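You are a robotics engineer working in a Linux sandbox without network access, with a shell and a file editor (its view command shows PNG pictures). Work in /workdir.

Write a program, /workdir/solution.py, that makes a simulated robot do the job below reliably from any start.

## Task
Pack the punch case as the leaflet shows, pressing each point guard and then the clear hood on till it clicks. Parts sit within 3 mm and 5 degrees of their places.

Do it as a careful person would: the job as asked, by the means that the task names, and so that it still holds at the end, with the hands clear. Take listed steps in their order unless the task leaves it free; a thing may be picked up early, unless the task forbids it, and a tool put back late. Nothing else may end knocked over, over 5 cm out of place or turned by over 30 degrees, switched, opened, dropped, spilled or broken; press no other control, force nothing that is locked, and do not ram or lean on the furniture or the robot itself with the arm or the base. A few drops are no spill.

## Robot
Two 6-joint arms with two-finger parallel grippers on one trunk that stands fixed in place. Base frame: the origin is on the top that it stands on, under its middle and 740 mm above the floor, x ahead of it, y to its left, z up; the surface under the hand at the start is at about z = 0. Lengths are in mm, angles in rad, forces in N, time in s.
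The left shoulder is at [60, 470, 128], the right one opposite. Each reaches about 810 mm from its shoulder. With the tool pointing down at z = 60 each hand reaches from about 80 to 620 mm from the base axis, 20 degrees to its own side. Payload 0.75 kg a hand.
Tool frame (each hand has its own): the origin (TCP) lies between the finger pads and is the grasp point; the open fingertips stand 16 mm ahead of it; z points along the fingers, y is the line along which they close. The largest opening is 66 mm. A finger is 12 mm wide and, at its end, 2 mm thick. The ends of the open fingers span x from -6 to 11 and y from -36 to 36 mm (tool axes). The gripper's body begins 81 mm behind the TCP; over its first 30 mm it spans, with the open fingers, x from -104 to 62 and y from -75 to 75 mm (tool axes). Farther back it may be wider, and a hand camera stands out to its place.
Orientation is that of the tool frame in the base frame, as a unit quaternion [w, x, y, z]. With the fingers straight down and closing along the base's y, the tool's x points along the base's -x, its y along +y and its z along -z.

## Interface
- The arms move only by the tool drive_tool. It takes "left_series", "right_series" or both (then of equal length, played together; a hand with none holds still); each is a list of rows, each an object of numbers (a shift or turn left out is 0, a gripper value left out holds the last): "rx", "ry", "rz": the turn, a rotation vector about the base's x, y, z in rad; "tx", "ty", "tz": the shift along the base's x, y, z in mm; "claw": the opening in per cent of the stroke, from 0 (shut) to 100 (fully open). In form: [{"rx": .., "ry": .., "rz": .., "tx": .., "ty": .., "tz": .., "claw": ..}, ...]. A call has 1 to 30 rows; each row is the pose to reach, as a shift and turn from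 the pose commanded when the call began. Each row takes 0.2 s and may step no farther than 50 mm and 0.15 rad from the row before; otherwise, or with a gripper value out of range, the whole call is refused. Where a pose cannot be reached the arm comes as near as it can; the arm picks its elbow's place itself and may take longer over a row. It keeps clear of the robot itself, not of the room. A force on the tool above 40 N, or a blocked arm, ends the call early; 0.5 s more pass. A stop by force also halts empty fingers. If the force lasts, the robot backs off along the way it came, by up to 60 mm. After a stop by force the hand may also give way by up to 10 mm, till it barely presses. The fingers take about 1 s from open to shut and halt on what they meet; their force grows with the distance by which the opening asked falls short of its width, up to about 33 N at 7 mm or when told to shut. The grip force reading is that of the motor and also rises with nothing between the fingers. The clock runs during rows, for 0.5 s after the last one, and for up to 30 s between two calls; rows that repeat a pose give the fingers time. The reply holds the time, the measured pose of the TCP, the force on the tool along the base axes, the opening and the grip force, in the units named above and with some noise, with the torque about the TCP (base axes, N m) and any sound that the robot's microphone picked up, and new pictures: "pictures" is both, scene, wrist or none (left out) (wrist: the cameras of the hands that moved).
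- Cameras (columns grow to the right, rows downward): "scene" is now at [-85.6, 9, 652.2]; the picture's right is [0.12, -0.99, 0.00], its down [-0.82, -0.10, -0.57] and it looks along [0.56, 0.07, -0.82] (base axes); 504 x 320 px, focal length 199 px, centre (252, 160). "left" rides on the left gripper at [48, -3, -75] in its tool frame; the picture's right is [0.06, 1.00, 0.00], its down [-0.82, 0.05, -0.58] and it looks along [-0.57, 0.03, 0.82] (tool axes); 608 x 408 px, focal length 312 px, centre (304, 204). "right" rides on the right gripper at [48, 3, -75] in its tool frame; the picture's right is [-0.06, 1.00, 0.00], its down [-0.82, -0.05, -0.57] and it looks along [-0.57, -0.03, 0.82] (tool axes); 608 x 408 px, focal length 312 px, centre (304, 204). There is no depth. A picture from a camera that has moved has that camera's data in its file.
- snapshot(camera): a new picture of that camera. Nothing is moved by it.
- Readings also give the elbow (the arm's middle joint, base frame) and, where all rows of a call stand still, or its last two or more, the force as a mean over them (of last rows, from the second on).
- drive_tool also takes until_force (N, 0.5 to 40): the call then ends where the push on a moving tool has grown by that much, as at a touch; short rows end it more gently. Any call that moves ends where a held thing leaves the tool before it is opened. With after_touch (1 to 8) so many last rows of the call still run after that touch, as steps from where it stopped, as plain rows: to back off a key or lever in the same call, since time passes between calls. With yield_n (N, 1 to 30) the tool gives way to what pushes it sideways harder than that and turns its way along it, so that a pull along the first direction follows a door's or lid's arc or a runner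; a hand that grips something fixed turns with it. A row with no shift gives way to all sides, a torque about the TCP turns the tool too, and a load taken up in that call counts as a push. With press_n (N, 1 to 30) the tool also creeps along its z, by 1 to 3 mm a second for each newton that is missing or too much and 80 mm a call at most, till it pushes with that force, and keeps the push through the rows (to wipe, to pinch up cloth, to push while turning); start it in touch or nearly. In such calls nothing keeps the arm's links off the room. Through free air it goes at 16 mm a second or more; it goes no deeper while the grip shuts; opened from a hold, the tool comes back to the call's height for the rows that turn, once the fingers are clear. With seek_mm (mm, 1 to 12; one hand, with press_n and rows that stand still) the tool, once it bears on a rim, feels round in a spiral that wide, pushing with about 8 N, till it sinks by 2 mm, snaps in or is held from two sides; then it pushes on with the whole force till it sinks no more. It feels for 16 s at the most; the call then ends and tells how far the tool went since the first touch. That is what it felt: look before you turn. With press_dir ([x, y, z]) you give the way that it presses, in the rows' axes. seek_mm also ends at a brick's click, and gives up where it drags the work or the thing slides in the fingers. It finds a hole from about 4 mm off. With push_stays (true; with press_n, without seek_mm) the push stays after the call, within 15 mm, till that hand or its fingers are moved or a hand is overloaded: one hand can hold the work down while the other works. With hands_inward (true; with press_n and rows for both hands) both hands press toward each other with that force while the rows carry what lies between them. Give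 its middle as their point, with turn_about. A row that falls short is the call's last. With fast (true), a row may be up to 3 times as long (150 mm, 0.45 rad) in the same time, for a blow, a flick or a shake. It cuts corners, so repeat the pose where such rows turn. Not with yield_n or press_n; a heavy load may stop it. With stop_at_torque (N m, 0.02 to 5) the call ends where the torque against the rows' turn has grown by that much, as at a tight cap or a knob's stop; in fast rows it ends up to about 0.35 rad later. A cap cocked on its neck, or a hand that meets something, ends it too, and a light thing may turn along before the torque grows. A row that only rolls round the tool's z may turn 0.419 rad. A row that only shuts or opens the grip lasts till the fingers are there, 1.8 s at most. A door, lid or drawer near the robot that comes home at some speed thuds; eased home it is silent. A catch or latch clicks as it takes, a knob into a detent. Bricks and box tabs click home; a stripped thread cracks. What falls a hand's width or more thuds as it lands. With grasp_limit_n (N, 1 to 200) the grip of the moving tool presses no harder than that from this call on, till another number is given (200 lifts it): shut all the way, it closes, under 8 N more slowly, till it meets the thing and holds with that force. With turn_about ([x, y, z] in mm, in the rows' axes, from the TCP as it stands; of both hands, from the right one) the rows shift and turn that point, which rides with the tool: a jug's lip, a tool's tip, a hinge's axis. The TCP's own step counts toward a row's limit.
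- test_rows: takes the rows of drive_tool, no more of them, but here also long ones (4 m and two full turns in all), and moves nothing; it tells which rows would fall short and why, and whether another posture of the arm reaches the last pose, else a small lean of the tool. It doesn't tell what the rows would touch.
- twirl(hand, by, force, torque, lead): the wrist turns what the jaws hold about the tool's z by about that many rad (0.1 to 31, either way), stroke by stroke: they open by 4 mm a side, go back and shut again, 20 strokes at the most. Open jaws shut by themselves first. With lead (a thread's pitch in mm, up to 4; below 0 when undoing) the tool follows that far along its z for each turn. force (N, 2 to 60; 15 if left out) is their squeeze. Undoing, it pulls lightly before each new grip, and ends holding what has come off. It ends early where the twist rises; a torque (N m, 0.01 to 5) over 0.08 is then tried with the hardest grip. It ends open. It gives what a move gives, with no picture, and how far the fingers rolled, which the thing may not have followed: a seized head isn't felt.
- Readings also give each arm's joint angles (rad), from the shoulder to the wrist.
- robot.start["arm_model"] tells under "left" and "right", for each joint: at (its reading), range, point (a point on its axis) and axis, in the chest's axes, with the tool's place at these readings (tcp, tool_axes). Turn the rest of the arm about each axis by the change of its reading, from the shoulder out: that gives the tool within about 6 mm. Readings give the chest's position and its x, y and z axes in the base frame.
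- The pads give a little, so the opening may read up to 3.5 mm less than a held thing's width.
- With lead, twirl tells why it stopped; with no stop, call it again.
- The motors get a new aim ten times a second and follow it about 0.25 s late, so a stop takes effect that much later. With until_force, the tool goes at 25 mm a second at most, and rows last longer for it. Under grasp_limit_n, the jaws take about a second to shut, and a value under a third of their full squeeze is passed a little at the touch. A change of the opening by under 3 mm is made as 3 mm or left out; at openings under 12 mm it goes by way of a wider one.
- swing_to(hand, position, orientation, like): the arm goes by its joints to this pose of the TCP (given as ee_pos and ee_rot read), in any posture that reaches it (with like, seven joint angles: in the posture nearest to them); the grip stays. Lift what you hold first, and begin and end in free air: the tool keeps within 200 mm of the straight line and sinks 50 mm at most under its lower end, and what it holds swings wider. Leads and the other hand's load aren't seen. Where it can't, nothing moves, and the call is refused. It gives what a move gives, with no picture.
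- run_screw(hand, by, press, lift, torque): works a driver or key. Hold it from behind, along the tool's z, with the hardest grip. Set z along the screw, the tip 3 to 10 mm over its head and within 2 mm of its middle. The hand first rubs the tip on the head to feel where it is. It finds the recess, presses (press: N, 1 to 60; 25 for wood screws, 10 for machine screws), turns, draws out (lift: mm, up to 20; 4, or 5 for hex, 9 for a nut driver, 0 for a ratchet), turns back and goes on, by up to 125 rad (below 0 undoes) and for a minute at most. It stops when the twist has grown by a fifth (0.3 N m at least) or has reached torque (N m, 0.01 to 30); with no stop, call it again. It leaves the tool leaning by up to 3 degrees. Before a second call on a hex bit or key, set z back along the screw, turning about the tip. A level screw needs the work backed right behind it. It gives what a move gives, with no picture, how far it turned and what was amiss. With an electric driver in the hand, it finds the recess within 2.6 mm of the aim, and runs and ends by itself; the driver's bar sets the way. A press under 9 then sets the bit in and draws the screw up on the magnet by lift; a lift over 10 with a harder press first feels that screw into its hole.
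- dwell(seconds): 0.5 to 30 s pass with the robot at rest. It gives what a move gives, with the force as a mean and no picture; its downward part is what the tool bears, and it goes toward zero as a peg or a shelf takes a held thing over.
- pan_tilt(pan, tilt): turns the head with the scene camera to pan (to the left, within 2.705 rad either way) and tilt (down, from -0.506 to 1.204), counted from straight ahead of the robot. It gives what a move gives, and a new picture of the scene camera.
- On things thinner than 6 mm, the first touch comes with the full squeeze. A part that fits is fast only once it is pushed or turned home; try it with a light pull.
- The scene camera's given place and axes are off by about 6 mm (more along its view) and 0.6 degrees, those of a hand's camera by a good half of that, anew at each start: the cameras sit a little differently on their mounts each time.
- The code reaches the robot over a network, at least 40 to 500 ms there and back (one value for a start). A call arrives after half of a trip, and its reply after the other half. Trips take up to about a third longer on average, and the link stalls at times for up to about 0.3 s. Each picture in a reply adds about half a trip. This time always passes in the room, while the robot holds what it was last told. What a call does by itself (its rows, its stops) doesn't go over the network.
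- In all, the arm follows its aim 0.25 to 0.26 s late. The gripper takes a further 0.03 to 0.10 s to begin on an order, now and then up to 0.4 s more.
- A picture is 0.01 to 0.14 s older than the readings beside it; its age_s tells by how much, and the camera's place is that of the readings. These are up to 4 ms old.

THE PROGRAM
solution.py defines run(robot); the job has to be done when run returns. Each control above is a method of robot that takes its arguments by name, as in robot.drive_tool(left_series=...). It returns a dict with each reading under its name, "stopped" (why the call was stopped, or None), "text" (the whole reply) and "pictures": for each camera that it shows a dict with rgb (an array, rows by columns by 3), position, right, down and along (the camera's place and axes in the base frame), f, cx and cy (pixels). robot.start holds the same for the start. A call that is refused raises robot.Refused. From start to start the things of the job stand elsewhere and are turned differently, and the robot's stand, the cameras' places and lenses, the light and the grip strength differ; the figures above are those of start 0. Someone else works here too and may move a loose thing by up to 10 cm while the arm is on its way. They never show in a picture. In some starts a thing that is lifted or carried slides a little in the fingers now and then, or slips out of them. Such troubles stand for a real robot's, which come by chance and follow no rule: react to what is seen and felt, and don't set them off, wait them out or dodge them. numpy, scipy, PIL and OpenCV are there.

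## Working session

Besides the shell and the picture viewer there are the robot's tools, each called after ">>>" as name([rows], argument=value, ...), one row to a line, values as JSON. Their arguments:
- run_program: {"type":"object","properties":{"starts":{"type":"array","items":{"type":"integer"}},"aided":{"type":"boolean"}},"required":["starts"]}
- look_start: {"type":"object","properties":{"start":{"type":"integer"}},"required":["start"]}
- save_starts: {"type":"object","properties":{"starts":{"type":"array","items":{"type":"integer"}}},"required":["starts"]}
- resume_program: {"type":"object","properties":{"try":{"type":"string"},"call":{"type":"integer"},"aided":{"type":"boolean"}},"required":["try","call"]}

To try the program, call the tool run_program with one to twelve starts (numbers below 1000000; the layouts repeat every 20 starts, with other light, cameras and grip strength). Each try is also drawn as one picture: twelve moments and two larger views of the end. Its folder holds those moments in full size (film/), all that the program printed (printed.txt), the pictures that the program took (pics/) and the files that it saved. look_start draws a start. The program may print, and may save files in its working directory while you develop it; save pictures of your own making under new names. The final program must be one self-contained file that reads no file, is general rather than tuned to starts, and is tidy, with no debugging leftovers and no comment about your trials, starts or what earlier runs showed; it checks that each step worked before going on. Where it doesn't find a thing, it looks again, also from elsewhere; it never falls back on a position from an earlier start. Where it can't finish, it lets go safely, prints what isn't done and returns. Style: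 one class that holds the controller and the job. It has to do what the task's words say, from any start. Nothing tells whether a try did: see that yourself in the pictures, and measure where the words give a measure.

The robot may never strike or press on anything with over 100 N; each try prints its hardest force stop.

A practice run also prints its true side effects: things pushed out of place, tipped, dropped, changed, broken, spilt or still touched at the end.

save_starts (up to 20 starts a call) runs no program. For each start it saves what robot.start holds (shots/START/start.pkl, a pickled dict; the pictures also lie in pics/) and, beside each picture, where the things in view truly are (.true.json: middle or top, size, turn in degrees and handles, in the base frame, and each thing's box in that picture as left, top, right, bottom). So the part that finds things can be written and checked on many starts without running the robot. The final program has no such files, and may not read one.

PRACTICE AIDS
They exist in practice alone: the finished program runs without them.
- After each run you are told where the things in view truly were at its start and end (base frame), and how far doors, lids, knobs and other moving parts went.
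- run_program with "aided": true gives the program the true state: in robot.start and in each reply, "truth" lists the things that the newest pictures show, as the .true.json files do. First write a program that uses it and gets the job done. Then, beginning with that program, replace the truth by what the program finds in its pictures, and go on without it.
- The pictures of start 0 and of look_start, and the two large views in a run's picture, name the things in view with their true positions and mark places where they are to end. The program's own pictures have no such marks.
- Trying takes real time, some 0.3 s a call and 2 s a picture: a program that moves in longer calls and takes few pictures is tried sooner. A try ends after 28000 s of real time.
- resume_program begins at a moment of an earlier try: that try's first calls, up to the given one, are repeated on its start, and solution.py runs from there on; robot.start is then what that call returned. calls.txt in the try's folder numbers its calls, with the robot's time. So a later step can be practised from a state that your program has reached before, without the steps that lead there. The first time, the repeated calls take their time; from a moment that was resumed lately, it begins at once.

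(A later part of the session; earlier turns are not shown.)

```bash
cd /workdir; cat src/a_head.py src/m_motion.py src/n_look.py
```

```text
"""Packs the punch case: six punches, six point guards, the canister, then the clear hood.

Lengths are in mm. The world frame lies on the table under the middle of the case's foot,
x away from the robot, y along the row of holes, z up. Both arms are calibrated against the
board and the foot from their own pictures, and every part is measured again just before it
is taken, while it is held, and after it is let go.
"""
from types import SimpleNamespace as Bag

import cv2
import numpy as np
from scipy.spatial.transform import Rotation

HANDS = ("left", "right")
UP = np.array([0.0, 0.0, 1.0])
DEG = np.pi / 180


# ---------------------------------------------------------------- the controller and the job

SAFE_HEIGHT, PATIENCE = 110.0, 6
PECKS = np.vstack([size * heading(np.array(ways) * DEG)[:, :2] for size, ways in
                   ((0, (0, 0)), (1.4, (0, 180, 60, 240, 120, 300)), (2.6, (0, 180, 90, 270, 45, 225, 135, 315)))])
PARKED = np.array([0.5, -0.83, 2.0, 0.0, 1.9, 0.0])


class Stuck(Exception):
    """The step in hand cannot go on as planned."""


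class Lost(Stuck):
    """A thing is not where it was thought to be."""


class Packer:
    """Drives both arms, keeps track of what lies where, and packs the case."""

    def __init__(self, robot):
        self.robot, self.troubles = robot, (Stuck, robot.Refused, np.linalg.LinAlgError, ValueError)
        self.random = np.random.default_rng(0)
        self.reply, self.trouble = robot.start, None
        self.world = Bag(origin=np.zeros(3), axes=np.eye(3))
        self.arms = [self.new_arm(hand) for hand in HANDS]
        self.leaflet, self.hood, self.loose, self.packed = None, None, [], {}
        self.views, self.clicks, self.done, self.setbacks = [], 0, set(), 0

    def new_arm(self, hand):
        start = self.robot.start
        q, lens = read_joints(hand, start), new_view(start["pictures"][hand])
        a = forward(hand, q)
        return Bag(hand=hand, world=self.world, q=q, aim=q, aim_known=False, sag=np.zeros(6), way=np.zeros(6),
                   friction=FRICTION.copy(), opening=start[hand + "_opening"], held=None, hold=None,
                   gain=np.ones(3, np.float32), board_colours=[],
                   lens=lens, lens_at=(lens.at - a.tcp) @ a.axes, lens_axes=a.axes.T @ lens.axes,
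                   fit=np.zeros(18), spread=np.diag(CALIBRATION_SPREAD ** 2), sights=[])

    def other(self, arm):
        return self.arms[arm is self.arms[0]]

    # ------------------------------------------------------------ moving

    def note(self, reply):
        """Takes in the readings of a reply."""
        for arm in self.arms:
            arm.q, arm.opening = read_joints(arm.hand, reply), reply[arm.hand + "_opening"]
        self.reply = reply
        self.clicks += any(sound in str(reply.get("heard")) for sound in ("snap", "click"))

    def drive(self, aims, opening=None, pictures=None):
        """Plays rows of joint aims, given as (arm, rows) pairs. False if the call was stopped."""
        aims = in_short_steps(aims)
        done, count = 0, len(aims[0][1])
        while done < count:
            series, size = {}, 30
            for arm, rows in aims:
                now, then = forward(arm.hand, arm.aim), forward(arm.hand, rows[done:done + 30])
                series[arm.hand] = np.c_[then.tcp - now.tcp, turn_of(then.axes @ now.axes.T)]
                size = min(size, np.r_[norm(series[arm.hand][:, 3:]) > 2.0, True].argmax())
            options = {"pictures": pictures} if pictures and done + size == count else {}
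            claw = {} if opening is None else {"claw": float(np.clip(100 * opening / STROKE, 0, 100))}
            for hand, rows in series.items():
                options[hand + "_series"] = [dict(zip(("tx", "ty", "tz", "rx", "ry", "rz"), row), **claw)
                                             for row in rows[:size].tolist()]
            self.note(self.robot.drive_tool(**options))
            done += size
            self.trouble = self.reply["stopped"] or ("out of reach" in self.reply["text"] and "the arm falls short")
            for arm, rows in aims:
                arm.aim = arm.q if self.trouble else rows[done - 1]
                arm.aim_known &= not self.trouble
            if self.trouble:
                return False
        return True

    def leads(self, arm, path):
        """Aims that lead each joint along the path against its friction, then let it rest."""
        steps, way = np.diff(np.vstack([arm.q, path]), axis=0), np.zeros((len(path) + 1, 6))
        for i, step in enumerate(steps):
            way[i + 1] = np.where(np.abs(step) > 2e-5, np.sign(step), way[i])
        path = np.vstack([arm.q, path, [path[-1]] * 3])
        lead = np.vstack([way[1], way[1:], way[-1], way[-1], np.zeros(6)]) * arm.friction
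        return path + droop(arm.hand, path) + arm.sag + lead, way[-1]

    def follow(self, arm, path, free=True, **options):
        """Takes the joints along a path. In free air the miss at its end teaches the next move."""
        path = np.atleast_2d(path)
        (aims, way), far = self.leads(arm, path), np.abs(path[-1] - arm.q).max() > 0.15
        if not self.drive([(arm, aims)], **options):
            raise Stuck(self.trouble)
        if free and np.abs(path[-1] - arm.q).max() > 0.06:
            arm.aim_known = False
        if free:
            miss = np.clip(path[-1] - arm.q, -0.02, 0.02)
            arm.sag = np.clip(arm.sag + (0.8 if far else 0.6) * miss, -0.04, 0.04)
            turned = (way * arm.way < 0) & (not far)
            arm.friction = np.clip(arm.friction + 0.2 * miss * way * turned, 0.6 * FRICTION, 1.6 * FRICTION)
        arm.way = np.where(way != 0, way, arm.way)

    def grip(self, arm, opening, **options):
        """Moves the fingers alone."""
        if not self.drive([(arm, np.array([arm.aim] * 3))], opening, **options):
            raise Stuck(self.trouble)

    def straight(self, arm, tcp, axes, step=6.0, start=None):
        """Joint rows that take the tool on a straight line."""
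        now = true_arm(arm, arm.q if start is None else start)
        twist = turn_of(axes @ now.axes.T)
        count = int(max(norm(tcp - now.tcp) / step, norm(twist) / (0.01 * step))) + 1
        share = np.arange(1, count + 1)[:, None] / count
        return joints_for(arm, now.tcp + (tcp - now.tcp) * share, turn(twist * share) @ now.axes)

    def slide(self, arm, tcp, axes, step=6.0, **options):
        path = self.straight(arm, tcp, axes, step)
        if joint_room(path).min() < -0.08 or np.abs(np.diff(np.vstack([arm.q, path]), axis=0)).max() > 0.3:
            raise Stuck("out of reach")
        self.follow(arm, path, **options)

    def slope(self, arm, q, point):
        """How a point that rides with the tool shifts, and how the tool turns, with each joint."""
        shift, twist = np.split(jacobian(arm.hand, q + arm.fit[:6]).T, 2, axis=1)
        shift, twist = shift @ self.world.axes, twist @ self.world.axes
        return np.c_[shift + cross(twist, true_arm(arm, q).axes @ point), twist].T

    def push(self, arm, q, point, force):
        """How far the aims must lead the joints for a point on the tool to push with this force."""
        return force @ self.slope(arm, q, point)[:3] / STIFFNESS

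    def settle(self, arm, tcp, axes, point=np.zeros(3), level=0.5, height=1.0, tilt=1.2 * DEG, tries=8):
        """Nudges a point that rides with the tool to where it would be in this pose of the tool."""
        weight, sag = 1 / np.array([level, level, height, tilt, tilt, tilt]), arm.sag
        for attempt in range(tries + 1):
            now = true_arm(arm, arm.q)
            miss = np.r_[tcp + (axes - now.axes) @ point - now.tcp, turn_of(axes @ now.axes.T)] * weight
            worst = max(norm(miss[:2]), abs(miss[2]), norm(miss[3:]))
            if worst < 1 + 0.08 * attempt or attempt == tries:
                return worst
            slope = self.slope(arm, arm.q, point)
            if norm(slope[:3] @ (arm.sag - sag)) > 9 or norm(miss / weight * [1, 1, 1, 80, 80, 80]) > 30:
                arm.sag = sag
                raise Stuck("the hand is held off its place")
            goal = arm.q + best_nudge(slope * weight[:, None], miss, SCATTER)
            count = int(np.abs(goal - arm.q).max() / 0.02) + 1
            self.follow(arm, np.linspace(arm.q, goal, count + 1)[1:])

    # ------------------------------------------------------------ keeping clear

    def scenery(self, *without):
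        """All solids but the arms, what they hold, and these things."""
        without += tuple(arm.held for arm in self.arms)
        things = [self.leaflet, self.hood, *self.loose, *self.packed.values()]
        solids = FIXTURES + robot_stand(self.world) + ([] if self.leaflet else [BACK_OF_TABLE])
        return solids + [solid for thing in things if thing and not any(thing is other for other in without)
                         for solid in solids_of(thing)]

    def solids(self, arm, *without):
        """All that this arm has to keep clear of."""
        other = self.other(arm)
        solids = self.scenery(*without) + out_of_bounds(self.world) + arm_solids(true_arm(other, other.q), other.opening)
        return solids + (solids_of(self.in_hand(other)) if other.held else [])

    def in_hand(self, arm):
        """The held thing, at the pose that the arm now gives it."""
        now = true_arm(arm, arm.q)
        arm.held.centre, arm.held.axes = now.tcp + now.axes @ arm.hold.centre, now.axes @ arm.hold.axes
        return arm.held

    def balls(self, arm, opening=None):
        """The balls that cover the hand and what it holds."""
        balls = [finger_balls(arm.opening if opening is None else opening), GRIPPER]
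        return np.vstack(balls + ([held_balls(arm.held.kind, arm.hold.centre, arm.hold.axes)] if arm.held else []))

    def room(self, arm, q, balls=None, solids=None):
        """The arm's clearance at each of these joint angles; far below zero where it can't go."""
        q = np.atleast_2d(q)
        least, able = np.full(len(q), -99.0), joint_room(q) > -0.08
        if able.any():
            least[able] = clearance(true_arm(arm, q[able]), self.balls(arm) if balls is None else balls,
                                    self.solids(arm) if solids is None else solids)
        return least

    def route(self, arm, goal, margin, opening=None):
        """Corners of a path in joint space that keeps the margin, except close to its ends."""
        balls, solids = self.balls(arm, max(arm.opening, opening or 0)), self.solids(arm)
        ends = np.array([arm.q, goal])
        tips, end_room = true_arm(arm, ends).tcp, self.room(arm, ends, balls, solids)

        def raised(q, height):
            return q - np.eye(6)[1] * height / max(norm((forward(arm.hand, q).tcp - shoulder(arm.hand))[:2]), 250)

        def tucked(q):
            return np.r_[q[0], -0.5, 1.6, 0.5 * q[3], 1.5, q[5]]

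        def shortfall(corners):
            path = np.vstack([np.linspace(a, b, int(np.abs(b - a).max() / 0.05) + 3)
                              for a, b in zip([arm.q] + corners, corners)])
            away = norm(true_arm(arm, path).tcp[:, None] - tips)
            need = np.minimum(margin, (np.minimum(end_room, margin) - 1.5 + 0.25 * away).min(1))
            return (need - self.room(arm, path, balls, solids)).max()

        centres, radii = arm_balls(true_arm(arm, ends), balls)
        below = (SAFE_HEIGHT - (centres[..., 2] - radii).min(1)) * (norm(tips[1] - tips[0]) > 70)
        vias = [[raised(q, height) for q, height in zip(ends, below) if height > 10], []]
        vias += [[raised(q, height) for q in some] for height in (45, 100, 170) for some in (ends[:1], ends[1:], ends)]
        for height in (0, 60):
            vias += [[raised(arm.q, height), *some, raised(goal, height)]
                     for some in ([tucked((arm.q + goal) / 2)], [tucked(arm.q), tucked(goal)])]
        vias += [[raised(arm.q, 50), tucked((arm.q + goal) / 2) + self.random.normal(0, 0.4, 6), raised(goal, 50)]
                 for _ in range(25)]
        best = (0.5 * margin, None)
        for via in vias:
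            best = min(best, (shortfall(via + [goal]), via + [goal]), key=lambda pair: pair[0])
            if best[0] <= 0:
                break
        return best[1]

    def travel(self, arm, goal, margin=16.0, opening=None, pictures=None, corners=None):
        """Goes to the joint angles round everything, sending an idle other arm home if it is in the way."""
        corners = corners or self.route(arm, goal, margin, opening)
        if corners is None and goal is not PARKED and self.park(self.other(arm)):
            corners = self.route(arm, goal, margin, opening)
        if corners is None:
            raise Stuck("no way there")
        path = np.vstack([paced(arm.hand, a, b) for a, b in zip([arm.q] + corners, corners)])
        self.follow(arm, path, opening=opening, pictures=pictures if arm.aim_known else None)
        if not arm.aim_known:
            self.renew_aim(arm)
            self.follow(arm, goal, pictures=pictures)

    def renew_aim(self, arm):
        """Gives the arm an absolute aim, from which the rows of later calls count."""
        a = forward(arm.hand, arm.aim)
        x, y, z, w = Rotation.from_matrix(a.axes).as_quat().tolist()
        try:
            self.note(self.robot.swing_to(hand=arm.hand, position=a.tcp.tolist(), orientation=[w, x, y, z],
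                                          like=np.insert(arm.aim, 2, 0).tolist()))
            arm.aim_known, arm.sag = not self.reply["stopped"], np.zeros(6)
        except self.robot.Refused:
            pass

    def park(self, arm):
        """Sends the arm home unless it holds something. True if it moved."""
        moves = not arm.held and np.abs(arm.q - PARKED).max() > 0.1
        if moves:
            self.travel(arm, PARKED)
        return moves
    # ------------------------------------------------------------ looking

    def find_world(self):
        """Parks both arms and finds the board with the scene camera."""
        for arm in self.arms:
            self.follow(arm, paced(arm.hand, arm.q, PARKED), opening=STROKE)
            self.renew_aim(arm)
        for pan, tilt in ((0, 1.05), (0.25, 0.9), (-0.25, 0.9), (0, 1.2)):
            world = locate_world(new_view(self.robot.pan_tilt(pan=pan, tilt=tilt)["pictures"]["scene"]))
            if world:
                self.world.origin, self.world.axes = world.origin, world.axes
                return
        raise Stuck("the board is not to be seen")

    def view_from(self, arm):
        """The hand's picture in the last reply, located in the world."""
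        view, other = new_view(self.reply["pictures"][arm.hand]), self.other(arm)
        view.arm, view.q, view.opening = arm, arm.q, arm.opening
        view.clear = finger_mask(arm, arm.opening)
        view.blockers = robot_stand(self.world) + arm_solids(true_arm(other, other.q), other.opening)
        things = [self.hood, *self.packed.values(), *(self.in_hand(some) for some in self.arms if some.held)]
        view.screens = [solid for thing in filter(None, things) for solid in solids_of(thing)]
        sight = sight_of(arm, view)
        view.rings, view.located = ring_mask(view), sight is not None
        if sight:
            arm.sights.append(sight)
            recalibrate(arm)
            colour = board_colour(view)
            if colour is not None:
                arm.board_colours.append(colour)
                arm.gain = np.float32(BOARD_COLOUR / np.median(arm.board_colours, 0))
        return view

    def picture(self, arm):
        self.grip(arm, None, pictures="wrist")
        return self.view_from(arm)

    def lookouts(self, arm, targets, distances, margin):
        """Postures, with their camera poses, from which the hand's camera has one of the targets in view."""
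        pick, count = self.random.uniform, 12000
        axes = tool_axes(pick(-np.pi, np.pi, count), pick(-1.1, 0.9, count))
        sights = axes @ rot_y(-pick(0.35, 0.85, count))
        at = targets[self.random.integers(len(targets), size=count)] - pick(*distances, count)[:, None] * sights[..., 2]
        q = joints_for(arm, at - axes @ arm.lens_at, axes)
        able = np.flatnonzero(joint_room(q) > 0.05)
        able = able[self.room(arm, q[able], self.balls(arm, STROKE)) > margin][:300]
        clear = finger_mask(arm, STROKE)
        return q[able], [Bag(**{**vars(arm.lens), "at": a, "axes": b, "clear": clear})
                         for a, b in zip(at[able], axes[able] @ arm.lens_axes)]

    def look_from(self, arm, q, corners=None):
        self.travel(arm, q, 22, STROKE, "wrist", corners)
        return self.view_from(arm)

    def vantages(self, arm, thing, points, distances, merit, margin):
        """Postures from which the camera shows these points of a thing, with the worth of each."""
        q, lenses = self.lookouts(arm, points.mean(0)[None], distances, margin)
        if not lenses:
            return []
        eyes = np.array([lens.at for lens in lenses])
        hidden = np.any([hides(solid, eyes[:, None], points) for solid in self.solids(arm, thing)], 0)
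        shown = (np.array([in_sight(lens, project(lens, points)) for lens in lenses]) & ~hidden).mean(1)
        anchors = np.array([min(in_sight(lens, project(lens, FIXED_EDGES[0][::4])).sum() / 30, 1) for lens in lenses])
        worth = shown ** 2 * merit(unit(eyes - thing.centre)) * 200 / norm(eyes - thing.centre)
        worth *= (1 + 0.3 * anchors) / (1 + 0.06 * np.abs(q - arm.q).max(1))
        return [(worth[k], arm, q[k]) for k in np.argsort(-worth)[:4]]

    def look_at(self, arms, thing, distances, merit, margin=22, points=None):
        """A picture of the thing, from the direction of most merit that one of these arms can get to; or None."""
        points = skin(thing) if points is None else points
        options = [option for arm in arms for option in self.vantages(arm, thing, points, distances, merit, margin)]
        for worth, arm, q in sorted(options, key=lambda option: -option[0]):
            corners = worth > 0.01 and self.route(arm, q, 22, STROKE)
            if corners:
                return self.look_from(arm, q, corners)
        return None

    def look_round(self, thing, views):
        """Adds a picture of the thing from a new side. The hood shows best from high up, against the board."""
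        distances, steep = ((230, 340), 3) if thing.kind is HOOD else ((160, 260), 0)
        views += filter(None, [self.look_at(self.arms, thing, distances, lambda ways: (1.3 * ways[:, 2]) ** steep
                                            * norm(ways[:, :2]) * (0.1 + freshness(ways, thing.centre, views)))])

    def survey(self, arm, count):
        """Takes pictures of the arm's side of the table, each from where it adds the most."""
        cells = np.stack(grid(np.arange(-280, 200, 30.0), np.arange(-440, 441, 30.0), [15.0]), -1)
        worth = np.where(gap_to(BOARD, cells) < 100, 1.0, 0.4) * (cells[:, 1] * SIDE[arm.hand] < 60)
        pick = self.random.uniform
        targets = np.c_[pick(-170, 170, 1500), -SIDE[arm.hand] * pick(-20, 360, 1500), np.full(1500, 15)]
        q, lenses = self.lookouts(arm, targets, (250, 330), 38)
        axes, screens = np.array([lens.axes for lens in lenses]), solids_of(self.hood) if self.hood else []

        def shown(view):
            return visible(view, cells, screens) * np.clip((330 / norm(cells - view.at)) ** 3, 0, 1)

        shows = np.array([shown(lens) for lens in lenses])
        anchored = np.array([visible(lens, HOLES).sum() >= 5 and visible(lens, FIXED_EDGES[0]).sum() > 300 for lens in lenses])
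        for _ in range(count):
            score = shows @ (worth * 0.45 ** sum((shown(view) for view in self.views), np.zeros(len(cells))))
            for view in self.views:
                score *= np.clip(norm(turn_of(axes @ view.axes.T)) / 0.9, 0.1 if view.arm is arm else 1, 1)
            score *= np.where(anchored | (len(arm.sights) >= 5), 1, 0.01) / (1 + 0.08 * np.abs(q - arm.q).max(1))
            self.views.append(self.look_from(arm, q[score.argmax()]))
        if len(arm.sights) < 4:
            raise Stuck(f"the {arm.hand} hand's camera does not find the board")
        views = [view for view in self.views if view.arm is arm]
        for view in views:
            view.clear = finger_mask(arm, view.opening)
        if len(arm.sights) <= len(views):
            arm.sights = list(filter(None, (sight_of(arm, view) for view in views)))
            recalibrate(arm)
```

```bash
cd /workdir; cat src/o_stock.py src/p_hands.py
```

```text
    # ------------------------------------------------------------ knowing what lies where

    def take_stock(self):
        """Looks over the whole table and finds the leaflet, the hood and every part anew."""
        self.views = []
        for arm in self.arms:
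            self.park(self.other(arm))
            self.survey(arm, 8)
        self.park(self.arms[1])
        self.leaflet = find_leaflet(self.views)
        if len(self.done) >= LAST and self.find_in(LAST, self.views):
            self.hood = None
            return
        self.hood, self.loose = None, []
        for index, slot in enumerate(SLOTS[:LAST]):
            views = views_of(slot.centre + (slot.kind in PUNCHES) * 12 * UP, self.views, self.scenery(), 6)
            if index not in self.packed or not self.still_there(self.packed[index], views, *self.packed.values()):
                if slot.on is None or slot.on in self.packed:
                    self.find_in(index, views)
                if index not in self.packed:
                    self.done.discard(index)
        self.hood = find_hood(self.views, self.leaflet, self.scenery())
        self.loose = find_parts(self.views, self.scenery())
        for part in self.loose:
            part.views = views_of(part.centre, self.views, self.scenery(part), 3)

    def find_in(self, index, views):
        """Books the slot's thing as packed, be it not yet pressed home, if the pictures show it there."""
        slot = SLOTS[index]
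        self.packed.pop(index, None)
        blockers = self.scenery(*self.packed.values(), self.hood) if index == LAST else self.scenery()
        found = [fit_pose(new_thing(slot.kind, slot.centre + height * UP, slot.axes), views,
                          spread_of(1.5, [1, 1, 3]), (3, 2, 1.5, 1), blockers) for height in (0, 4, 8)]
        thing = max(found, key=lambda thing: thing.support)
        self.found_in = thing
        if thing.support > 0.4 and norm((thing.centre - slot.centre)[:2]) < 3 and angle(thing.axes[:, 2], UP) < 5 * DEG:
            self.packed[index] = thing
        return index in self.packed

    def still_there(self, thing, views, *without):
        """False if the pictures show the thing's place without it."""
        check = fit_pose(Bag(**vars(thing)), views, spread_of(2, 1), (2.5, 1.5), self.scenery(thing, *without))
        self.still_seen = (check.support, check.sought)
        return check.sought < 14 or check.support > 0.25

    def inspect(self, part):
        """Looks closely at a loose part: what it is, how it lies, and which end is its top."""
        options = rests(PUNCHES, 0, 90) if part.kind in PUNCHES else rests([part.kind], 0, 55, 90)
        views, earlier, shown = [], part.views[:3], np.zeros(2)

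        def merit(ways):
            ends = (np.clip(ways @ part.axes[:, 2:] * [-1, 1], 0, 0.8) ** 2 / (1 + 2 * shown)).max(1) + 0.02
            return (ends if part.kind in GUARDS else norm(ways[:, :2])) * (0.2 + freshness(ways, part.centre, views))

        for _ in range(4):
            view = self.look_at(self.arms, part, (120, 200), merit)
            if not view:
                break
            views.append(view)
            spot = part.centre + part.kind.pieces[0][2] * part.axes[:, 2]
            seen = identify(spot, options, views + earlier, self.scenery(part))
            if not seen or not self.still_there(seen, [view], part):
                raise Lost(f"the {part.kind.name} is not where it was")
            part.kind, part.centre, part.axes, part.support = seen.kind, seen.centre, seen.axes, seen.support
            part.views, sure = views + earlier[:1], True
            if part.kind in GUARDS:
                bore, shown = hollowness(part, views, self.scenery(part))
                self.facing_seen = (bore, shown)
                bore = np.where(shown > 0.4, bore, 0.06)
                sure = bore.max() > 0.2 or shown.min() > 1 or (shown.max() > 1 and len(views) > 1 and not lies(part))
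                if bore[1] > bore[0]:
                    part.axes, shown = part.axes @ rot_y(np.pi), shown[::-1]
            if sure and len(part.views) > 1:
                return
        if not views:
            raise Stuck(f"cannot get a look at the {part.kind.name}")

    def inspect_hood(self):
        """Looks at the loose hood from three sides."""
        hood, views = self.hood, []
        if not hood:
            raise Lost("the hood is not to be seen")
        for _ in range(3):
            self.look_round(hood, views)
        seen = hood_near(hood.centre, lengthwise(hood), lies(hood), views, self.scenery(hood))
        if not seen:
            raise Lost("the hood is not where it was")
        hood.centre, hood.support, hood.views = seen.centre, seen.support, views
        hood.axes = seen.axes @ rot_y(np.pi * (seen.axes[:, 2] @ hood.axes[:, 2] < 0))
        return hood

    # ------------------------------------------------------------ planning moves

    def chance(self, shape):
        """After setbacks choices are partly left to chance, so that another way gets tried."""
        return self.random.normal(0, min(self.setbacks, 3), shape)

    def choices(self, thing, pose, *without):
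        """For both arms and every hold, how well the hand can have the thing at this pose."""
        solids = self.scenery(thing, *without) + out_of_bounds(self.world)
        return [stances(arm, pose, holds, solids, 0, self.chance) for arm in self.arms for holds in holds_of(thing.kind)]

    def ease(self, thing, pose):
        """The worth of the best hold on a thing at this pose."""
        return max(some.worth.max() for some in self.choices(thing, pose))

    def free_spots(self, thing, count, along=np.zeros(3)):
        """Level places on the board or the table with much room for the thing, which reaches so far along."""
        reach = (HOOD.size[0] if thing.kind is HOOD else thing.kind.half) + 14
        spots = np.stack(grid(np.arange(-210, 121, 10.0), np.arange(-350, 351, 10.0), [0.0]), -1)
        line = np.linspace(-1, 1, 7 if along.any() else 1)[:, None] * along
        heights = ground(spots[:, None] + (line[:, None] + reach * heading(np.arange(8) * np.pi / 4)).reshape(-1, 3))
        spots[:, 2] = heights.max(1)
        room = np.min([gap_to(solid, spots[:, None] + line + height * UP).min(1) for height in (8, 70)
                       for solid in off_floor(self.scenery(thing)) + out_of_bounds(self.world)], 0)
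        worth = np.minimum(room, reach + 55) - 0.04 * norm(spots[:, :2]) + 0.5 * spots[:, 2]
        ahead = spots @ self.world.axes[0] + self.world.origin[0] > 80
        able, chosen = (np.ptp(heights, axis=1) == 0) & (room > reach + 8) & ahead, []
        while able.any() and len(chosen) < count:
            chosen.append(spots[able][worth[able].argmax()])
            able &= norm(spots - chosen[-1]) > 110
        return chosen

    def resting_places(self, thing):
        """Free places where the thing may be stood or laid down."""
        kind, turns = thing.kind, rot_z(np.arange(8) * np.pi / 4)
        if kind is HOOD:
            return [Bag(centre=spot + kind.half * UP, axes=axes) for axes in turns[:4]
                    for spot in self.free_spots(thing, 3, 85 * axes[:, 1])]
        ways = [(np.eye(3), kind.half)] + [(axes @ rot_y(np.pi / 2), kind.radius) for axes in turns if kind is not CANISTER]
        return [Bag(centre=spot + height * UP, axes=axes) for spot in self.free_spots(thing, 5) for axes, height in ways]

    def plan(self, thing, slot, *without):
        """The next move for a thing: to its slot, or else to a place from which it is better taken."""
        here, there = self.choices(thing, thing, *without), self.choices(thing, lowest_pose(slot), *without)
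        best = best_move(here, there)
        if best:
            best.to = slot
        if (best and best.worth > 14) or max(some.worth.max() for some in here) == -np.inf:
            return best
        for place in self.resting_places(thing):
            between = self.choices(thing, place, *without)
            first, second = best_move(here, between), best_move(between, there)
            if first:
                both = (first.worth, second.worth if second else -60)
                first.to, first.worth = place, 0.7 * min(both) + 0.3 * max(both) - 12 + 4 * place.axes[2, 2]
                best = first if not best or first.worth > best.worth else best
        return best

    def target(self, arm, places):
        """The best pose at one of these places for the thing as it now sits in the fingers; or None."""
        holds = Bag(centre=arm.hold.centre[None], axes=arm.hold.axes[None], width=arm.hold.width,
                    rolls=holds_of(arm.held.kind)[0].rolls)
        solids = self.scenery() + out_of_bounds(self.world)
        ways = [(stances(arm, lowest_pose(place), holds, solids, 2, self.chance), place) for place in places]
        ways = [(way.worth[0] - 0.01 * norm(place.centre - arm.held.centre), way, place) for way, place in ways]
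        worth, way, place = max(ways, key=lambda row: row[0], default=(-np.inf, None, None))
        return Bag(centre=place.centre.copy(), axes=way.axes[0]) if worth > -np.inf else None

    # ------------------------------------------------------------ taking and putting

    def hover(self, arm, tcp, axes, **options):
        """Travels to a pose of the tool; the other arm leaves first if it is close to there."""
        goal, other = joints_for(arm, tcp, axes), self.other(arm)
        if joint_room(goal) < -0.08:
            raise Stuck("out of reach")
        if self.room(arm, goal, solids=arm_solids(true_arm(other, other.q), STROKE))[0] < 35:
            self.park(other)
        self.travel(arm, goal, **options)

    def take(self, thing, move):
        """Grips the thing and lifts it."""
        arm, hold, roll = move.arm, move.hold, thing.axes.T @ move.axes
        pads = hold.centre + thing.kind.grip_at * hold.axes[:, 2]
        tcp, axes = tool_for(thing.centre, thing.axes @ roll, hold.centre, hold.axes)
        rise = max(top_of(thing) + 26 - tcp[2], 28)
        self.hover(arm, tcp + rise * way_out(axes), axes, opening=hold.width + 24, pictures="wrist")
        view = self.view_from(arm)
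        if not self.still_there(thing, [view]):
            raise Lost(f"the {thing.kind.name} is not where it was")
        fit_pose(thing, thing.views + [view], rest_spread(thing), (1.5, 1), self.scenery(thing))
        tcp, axes = tool_for(thing.centre, thing.axes @ roll, hold.centre, hold.axes)
        self.slide(arm, tcp + 0.7 * rise * way_out(axes), axes, opening=hold.width + GAPE + 4 * (thing.kind is HOOD))
        self.settle(arm, tcp + 0.7 * rise * way_out(axes), axes, pads, 1.5, 3, 2 * DEG)
        self.slide(arm, tcp + 3 * way_out(axes), axes)
        self.settle(arm, tcp, axes, pads, 0.8, 0.7, 1.2 * DEG if thing.kind is HOOD else 2 * DEG)
        self.grip(arm, 0)
        self.grip(arm, 0)
        if not -3.6 < arm.opening - hold.width < 1:
            raise Lost(f"the fingers did not close on the {thing.kind.name}")
        now, was = true_arm(arm, arm.q), thing.centre
        squared = np.array([0, 1, 0] if abs(hold.axes[1, 2]) > 0.5 else [1, 0, 1])
        arm.held, arm.hold = thing, Bag(centre=(was - now.tcp) @ now.axes * [1, 0, 1], width=hold.width,
                                        axes=align(hold.axes[:, 2], thing.axes[:, 2] @ now.axes * squared) @ hold.axes)
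        arm.hold.sure = Bag(**vars(arm.hold))
        self.slide(arm, now.tcp + 40 * UP, now.axes, pictures="wrist")
        self.glance(arm)
        risen = (self.in_hand(arm).centre - was)[2]
        if risen < 6:
            self.let_go(arm)
            raise Lost(f"the {thing.kind.name} slid through the fingers")
        if risen < 30:
            self.slide(arm, now.tcp + (78 - risen) * UP, now.axes)

    def see_hold(self, arm, views):
        """Measures how the thing sits in the fingers, from pictures taken in the present pose. True if it has slid."""
        thing, now, hold = self.in_hand(arm), true_arm(arm, arm.q), arm.hold
        kind, pivot = thing.kind, now.tcp + now.axes @ [PAD_MIDDLE, 0, 10]
        centre, axes = now.tcp + now.axes @ hold.sure.centre, now.axes @ hold.sure.axes
        if arm.opening < 3:
            raise Lost(f"the {kind.name} has slipped out")
        open_views = [Bag(**{**vars(view), "clear": arm.lens.clear}) if view.arm is arm and kind is not HOOD else view
                      for view in views]

        def score(centres, axes):
            edges = evidence(kind, centres, axes, open_views)[0]
            return edges / 100 if kind is HOOD else edges / 32 + cover(kind, centres, axes, open_views)

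        def fitted(centre, axes, slack):
            spread = spread_of([0.7, 2 * slack, 0.7], [0.7 * slack, 0.5, 0.7 * slack], now.axes)
            return fit_pose(Bag(**{**vars(thing), "centre": centre, "axes": axes}), views, spread,
                            (3, 2, 1.5, 1)[slack == 1:], self.scenery(thing, *self.packed.values() if kind is HOOD else ()))

        swings = np.arange(-40, 41, 5) * (0.4 if kind is HOOD else 1) * DEG
        aside, down, swing = grid(np.arange(-14, 14.1, 2), np.arange(-10, min(kind.half + 6, 41), 2), swings)
        level = unit(cross(now.axes[:, 1], UP))
        shifts = aside[:, None] * level + down[:, None] * cross(now.axes[:, 1], level)
        swings = turn(swing[:, None] * now.axes[:, 1])
        centres = pivot + apply(swings, centre - pivot + shifts)
        k = (score(centres, swings @ axes) - 0.004 * norm(shifts) - 0.1 * np.abs(swing)).argmax()
        poses = [fitted(centre, axes, 1), fitted(thing.centre, thing.axes, 3), fitted(centres[k], swings[k] @ axes, 3)]
        scores = score(np.array([pose.centre for pose in poses]), np.array([pose.axes for pose in poses]))
        scores += np.array([pose.support * pose.sought for pose in poses]) / (poses[0].sought + 20)
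        scores -= np.array([0, 0.2, 0.35]) / len(views) ** 1.5
        best = poses[scores.argmax()]
        self.seen_hold = (poses, scores, thing.centre.copy(), thing.axes.copy())
        if len(views) == 1 and best is poses[0]:
            best = Bag(centre=centre, axes=axes)
        hold.centre, hold.axes = (best.centre - now.tcp) @ now.axes, now.axes.T @ best.axes
        if len(views) > 1:
            hold.sure = Bag(centre=hold.centre, axes=hold.axes)
        return norm(best.centre - thing.centre) > 3 or angle(best.axes[:, 2], thing.axes[:, 2]) > 6 * DEG

    def glance(self, arm):
        """Checks the hold in the hand's last picture, and from the side too if it seems to have slid. True then."""
        slid = self.see_hold(arm, [self.view_from(arm)])
        if slid:
            self.watch(arm)
        return slid

    def watch(self, arm):
        """Measures the hold in pictures from both hands, the other's from across the fingers. True if it has slid."""
        thing, across = self.in_hand(arm), true_arm(arm, arm.q).axes[:, 1]
        points = skin(thing)
        points = np.repeat(points, np.where(points[:, 2] < thing.centre[2] - 2, 4, 1), 0)
        side = self.look_at([self.other(arm)], thing, (230, 340) if thing.kind is HOOD else (150, 300),
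                            lambda ways: 0.05 + (ways @ across) ** 2, 26, points)
        return self.see_hold(arm, [self.picture(arm)] + ([side] if side else []))

    def dip(self, arm, q, depth):
        """The step of the shoulder, which moves most smoothly, that lowers the tool by the depth."""
        return np.eye(6)[1] * depth / -jacobian(arm.hand, q)[2, 1]

    def lower(self, arm, depth):
        self.follow(arm, np.linspace(arm.q, arm.q + self.dip(arm, arm.q, depth), int(abs(depth) / 2.5) + 2)[1:], free=False)

    def over(self, arm, target, height):
        """The tool's pose that holds the thing at this height over its target."""
        return tool_for(target.centre + height * UP, target.axes, arm.hold.centre, arm.hold.axes)

    def height(self, arm, target):
        return self.in_hand(arm).centre[2] - target.centre[2]

    def sink(self, arm, target, heights):
        """Lowers the held thing through these heights over its target, till something bears it."""
        for height in heights:
            self.slide(arm, *self.over(arm, target, height), step=3, free=False)
            if self.height(arm, target) > height + 2.5:
                break

    def bring(self, arm, choices, height):
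        """Takes the held thing to this height over a place from the first list that suits its hold.

        The hold is measured on the way, and the way is planned anew if the thing has slid.
        """
        for _ in range(4):
            target = next(filter(None, (self.target(arm, places) for places in choices)), None)
            if not target:
                raise Stuck(f"the {arm.held.kind.name} sits badly in the fingers")
            self.hover(arm, *self.over(arm, target, height + 25), pictures="wrist")
            if not self.glance(arm):
                self.slide(arm, *self.over(arm, target, height))
                if not self.watch(arm):
                    return target
        raise Stuck(f"the {arm.held.kind.name} keeps sliding in the fingers")

    def set_down(self, arm, place=None):
        """Puts the held thing down on this level place, or on or just over another if that suits the hold no longer."""
        others = [[Bag(centre=some.centre + gap * UP, axes=some.axes) for some in self.resting_places(arm.held)]
                  for gap in (0, 5, 12)]
        target = self.bring(arm, [[place]] * bool(place) + others, 14)
        self.slide(arm, *self.over(arm, target, 7))
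        self.settle(arm, *self.over(arm, target, 5), arm.hold.centre, 2, 1, (0.7 if arm.held.kind is HOOD else 1.2) * DEG)
        self.lower(arm, self.height(arm, target) + 1.5)
        self.let_go(arm)

    def insert(self, arm, slot):
        """Brings the held thing into its slot from above, as far as it goes freely. If it bears on a rim, it pecks about."""
        thing, target = arm.held, self.bring(arm, [[slot]], slot.free + 7)
        if slot.free > slot.entry:
            self.settle(arm, *self.over(arm, target, slot.free + 7), arm.hold.centre, 1.2, 3, 0.7 * DEG)
            self.slide(arm, *self.over(arm, target, slot.entry + 7))
            self.watch(arm)
        across = unit(cross(true_arm(arm, arm.q).axes[:, 1], UP))
        for attempt, (aside, along) in enumerate(PECKS):
            if attempt % 4 == 1 and self.watch(arm):
                target = self.bring(arm, [[slot]], slot.entry + 7) if slot.free == slot.entry else target
            target.centre = slot.centre + aside * across + along * cross(UP, across)
            q = joints_for(arm, *self.over(arm, target, slot.entry))
            above = true_arm(arm, q - self.dip(arm, q, 3))
            foot = arm.hold.centre - thing.kind.half * arm.hold.axes[:, 2]
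            self.settle(arm, above.tcp, above.axes, foot, 0.35, 1.2, 0.35 * DEG if thing.kind is HOOD else 1 * DEG)
            self.lower(arm, self.height(arm, target) - slot.entry + 8)
            if self.height(arm, target) < slot.entry - 4:
                self.sink(arm, target, slot.steps)
                return self.let_go(arm)
            self.lower(arm, -8)
        raise Stuck(f"the {thing.kind.name} does not go in")

    def let_go(self, arm):
        """Opens the fingers a little and draws them up."""
        thing, now = self.in_hand(arm), true_arm(arm, arm.q)
        self.follow(arm, arm.q, free=False)
        self.grip(arm, arm.hold.width + GAPE)
        arm.held, thing.views = None, []
        self.slide(arm, now.tcp + max(top_of(thing) + 30 - now.tcp[2], 30) * way_out(now.axes), now.axes)

    def touch(self, point, depth):
        """Lowers shut fingertips onto a point and aims them this far below it. Returns the arm."""
        arm = min(self.arms, key=lambda arm: norm(true_arm(arm, arm.q).shoulder - point))
        away = point - true_arm(arm, arm.q).shoulder
        for lean in np.arange(0, 25, 4) * DEG:
            axes = tool_axes(np.arctan2(away[1], away[0]), lean)
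            tcp = point - axes @ FINGERTIP
            if joints_for(arm, tcp, axes)[2] > 1.15:
                break
        self.hover(arm, tcp + 28 * UP, axes, opening=2)
        self.slide(arm, tcp + 7 * UP, axes)
        self.settle(arm, tcp + 5 * UP, axes, FINGERTIP, 0.8, 1.5, 2 * DEG)
        self.lower(arm, self.fingertip(arm)[2] - point[2] + depth)
        return arm

    def fingertip(self, arm, point=FINGERTIP):
        now = true_arm(arm, arm.q)
        return now.tcp + now.axes @ point

    def rise(self, arm, height):
        now = true_arm(arm, arm.q)
        self.slide(arm, now.tcp + height * way_out(now.axes), now.axes)

    def press(self, thing, most):
        """Presses on a thing's top, harder and harder, till it clicks or the force is this much."""
        arm, clicks = self.touch(thing.centre + thing.kind.half * thing.axes[:, 2], 1), self.clicks
        touching, give = arm.aim, self.push(arm, arm.q, FINGERTIP, -UP)
        for force in range(6, most + 1, 5):
            aim = touching + force * give
            going = self.drive([(arm, np.vstack([np.linspace(arm.aim, aim, 5)[1:], [aim] * 3]))])
            if self.clicks > clicks or not going:
                break
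        self.drive([(arm, np.linspace(arm.aim, touching - self.dip(arm, arm.q, 3), 7)[1:])])
        self.rise(arm, 35)
```

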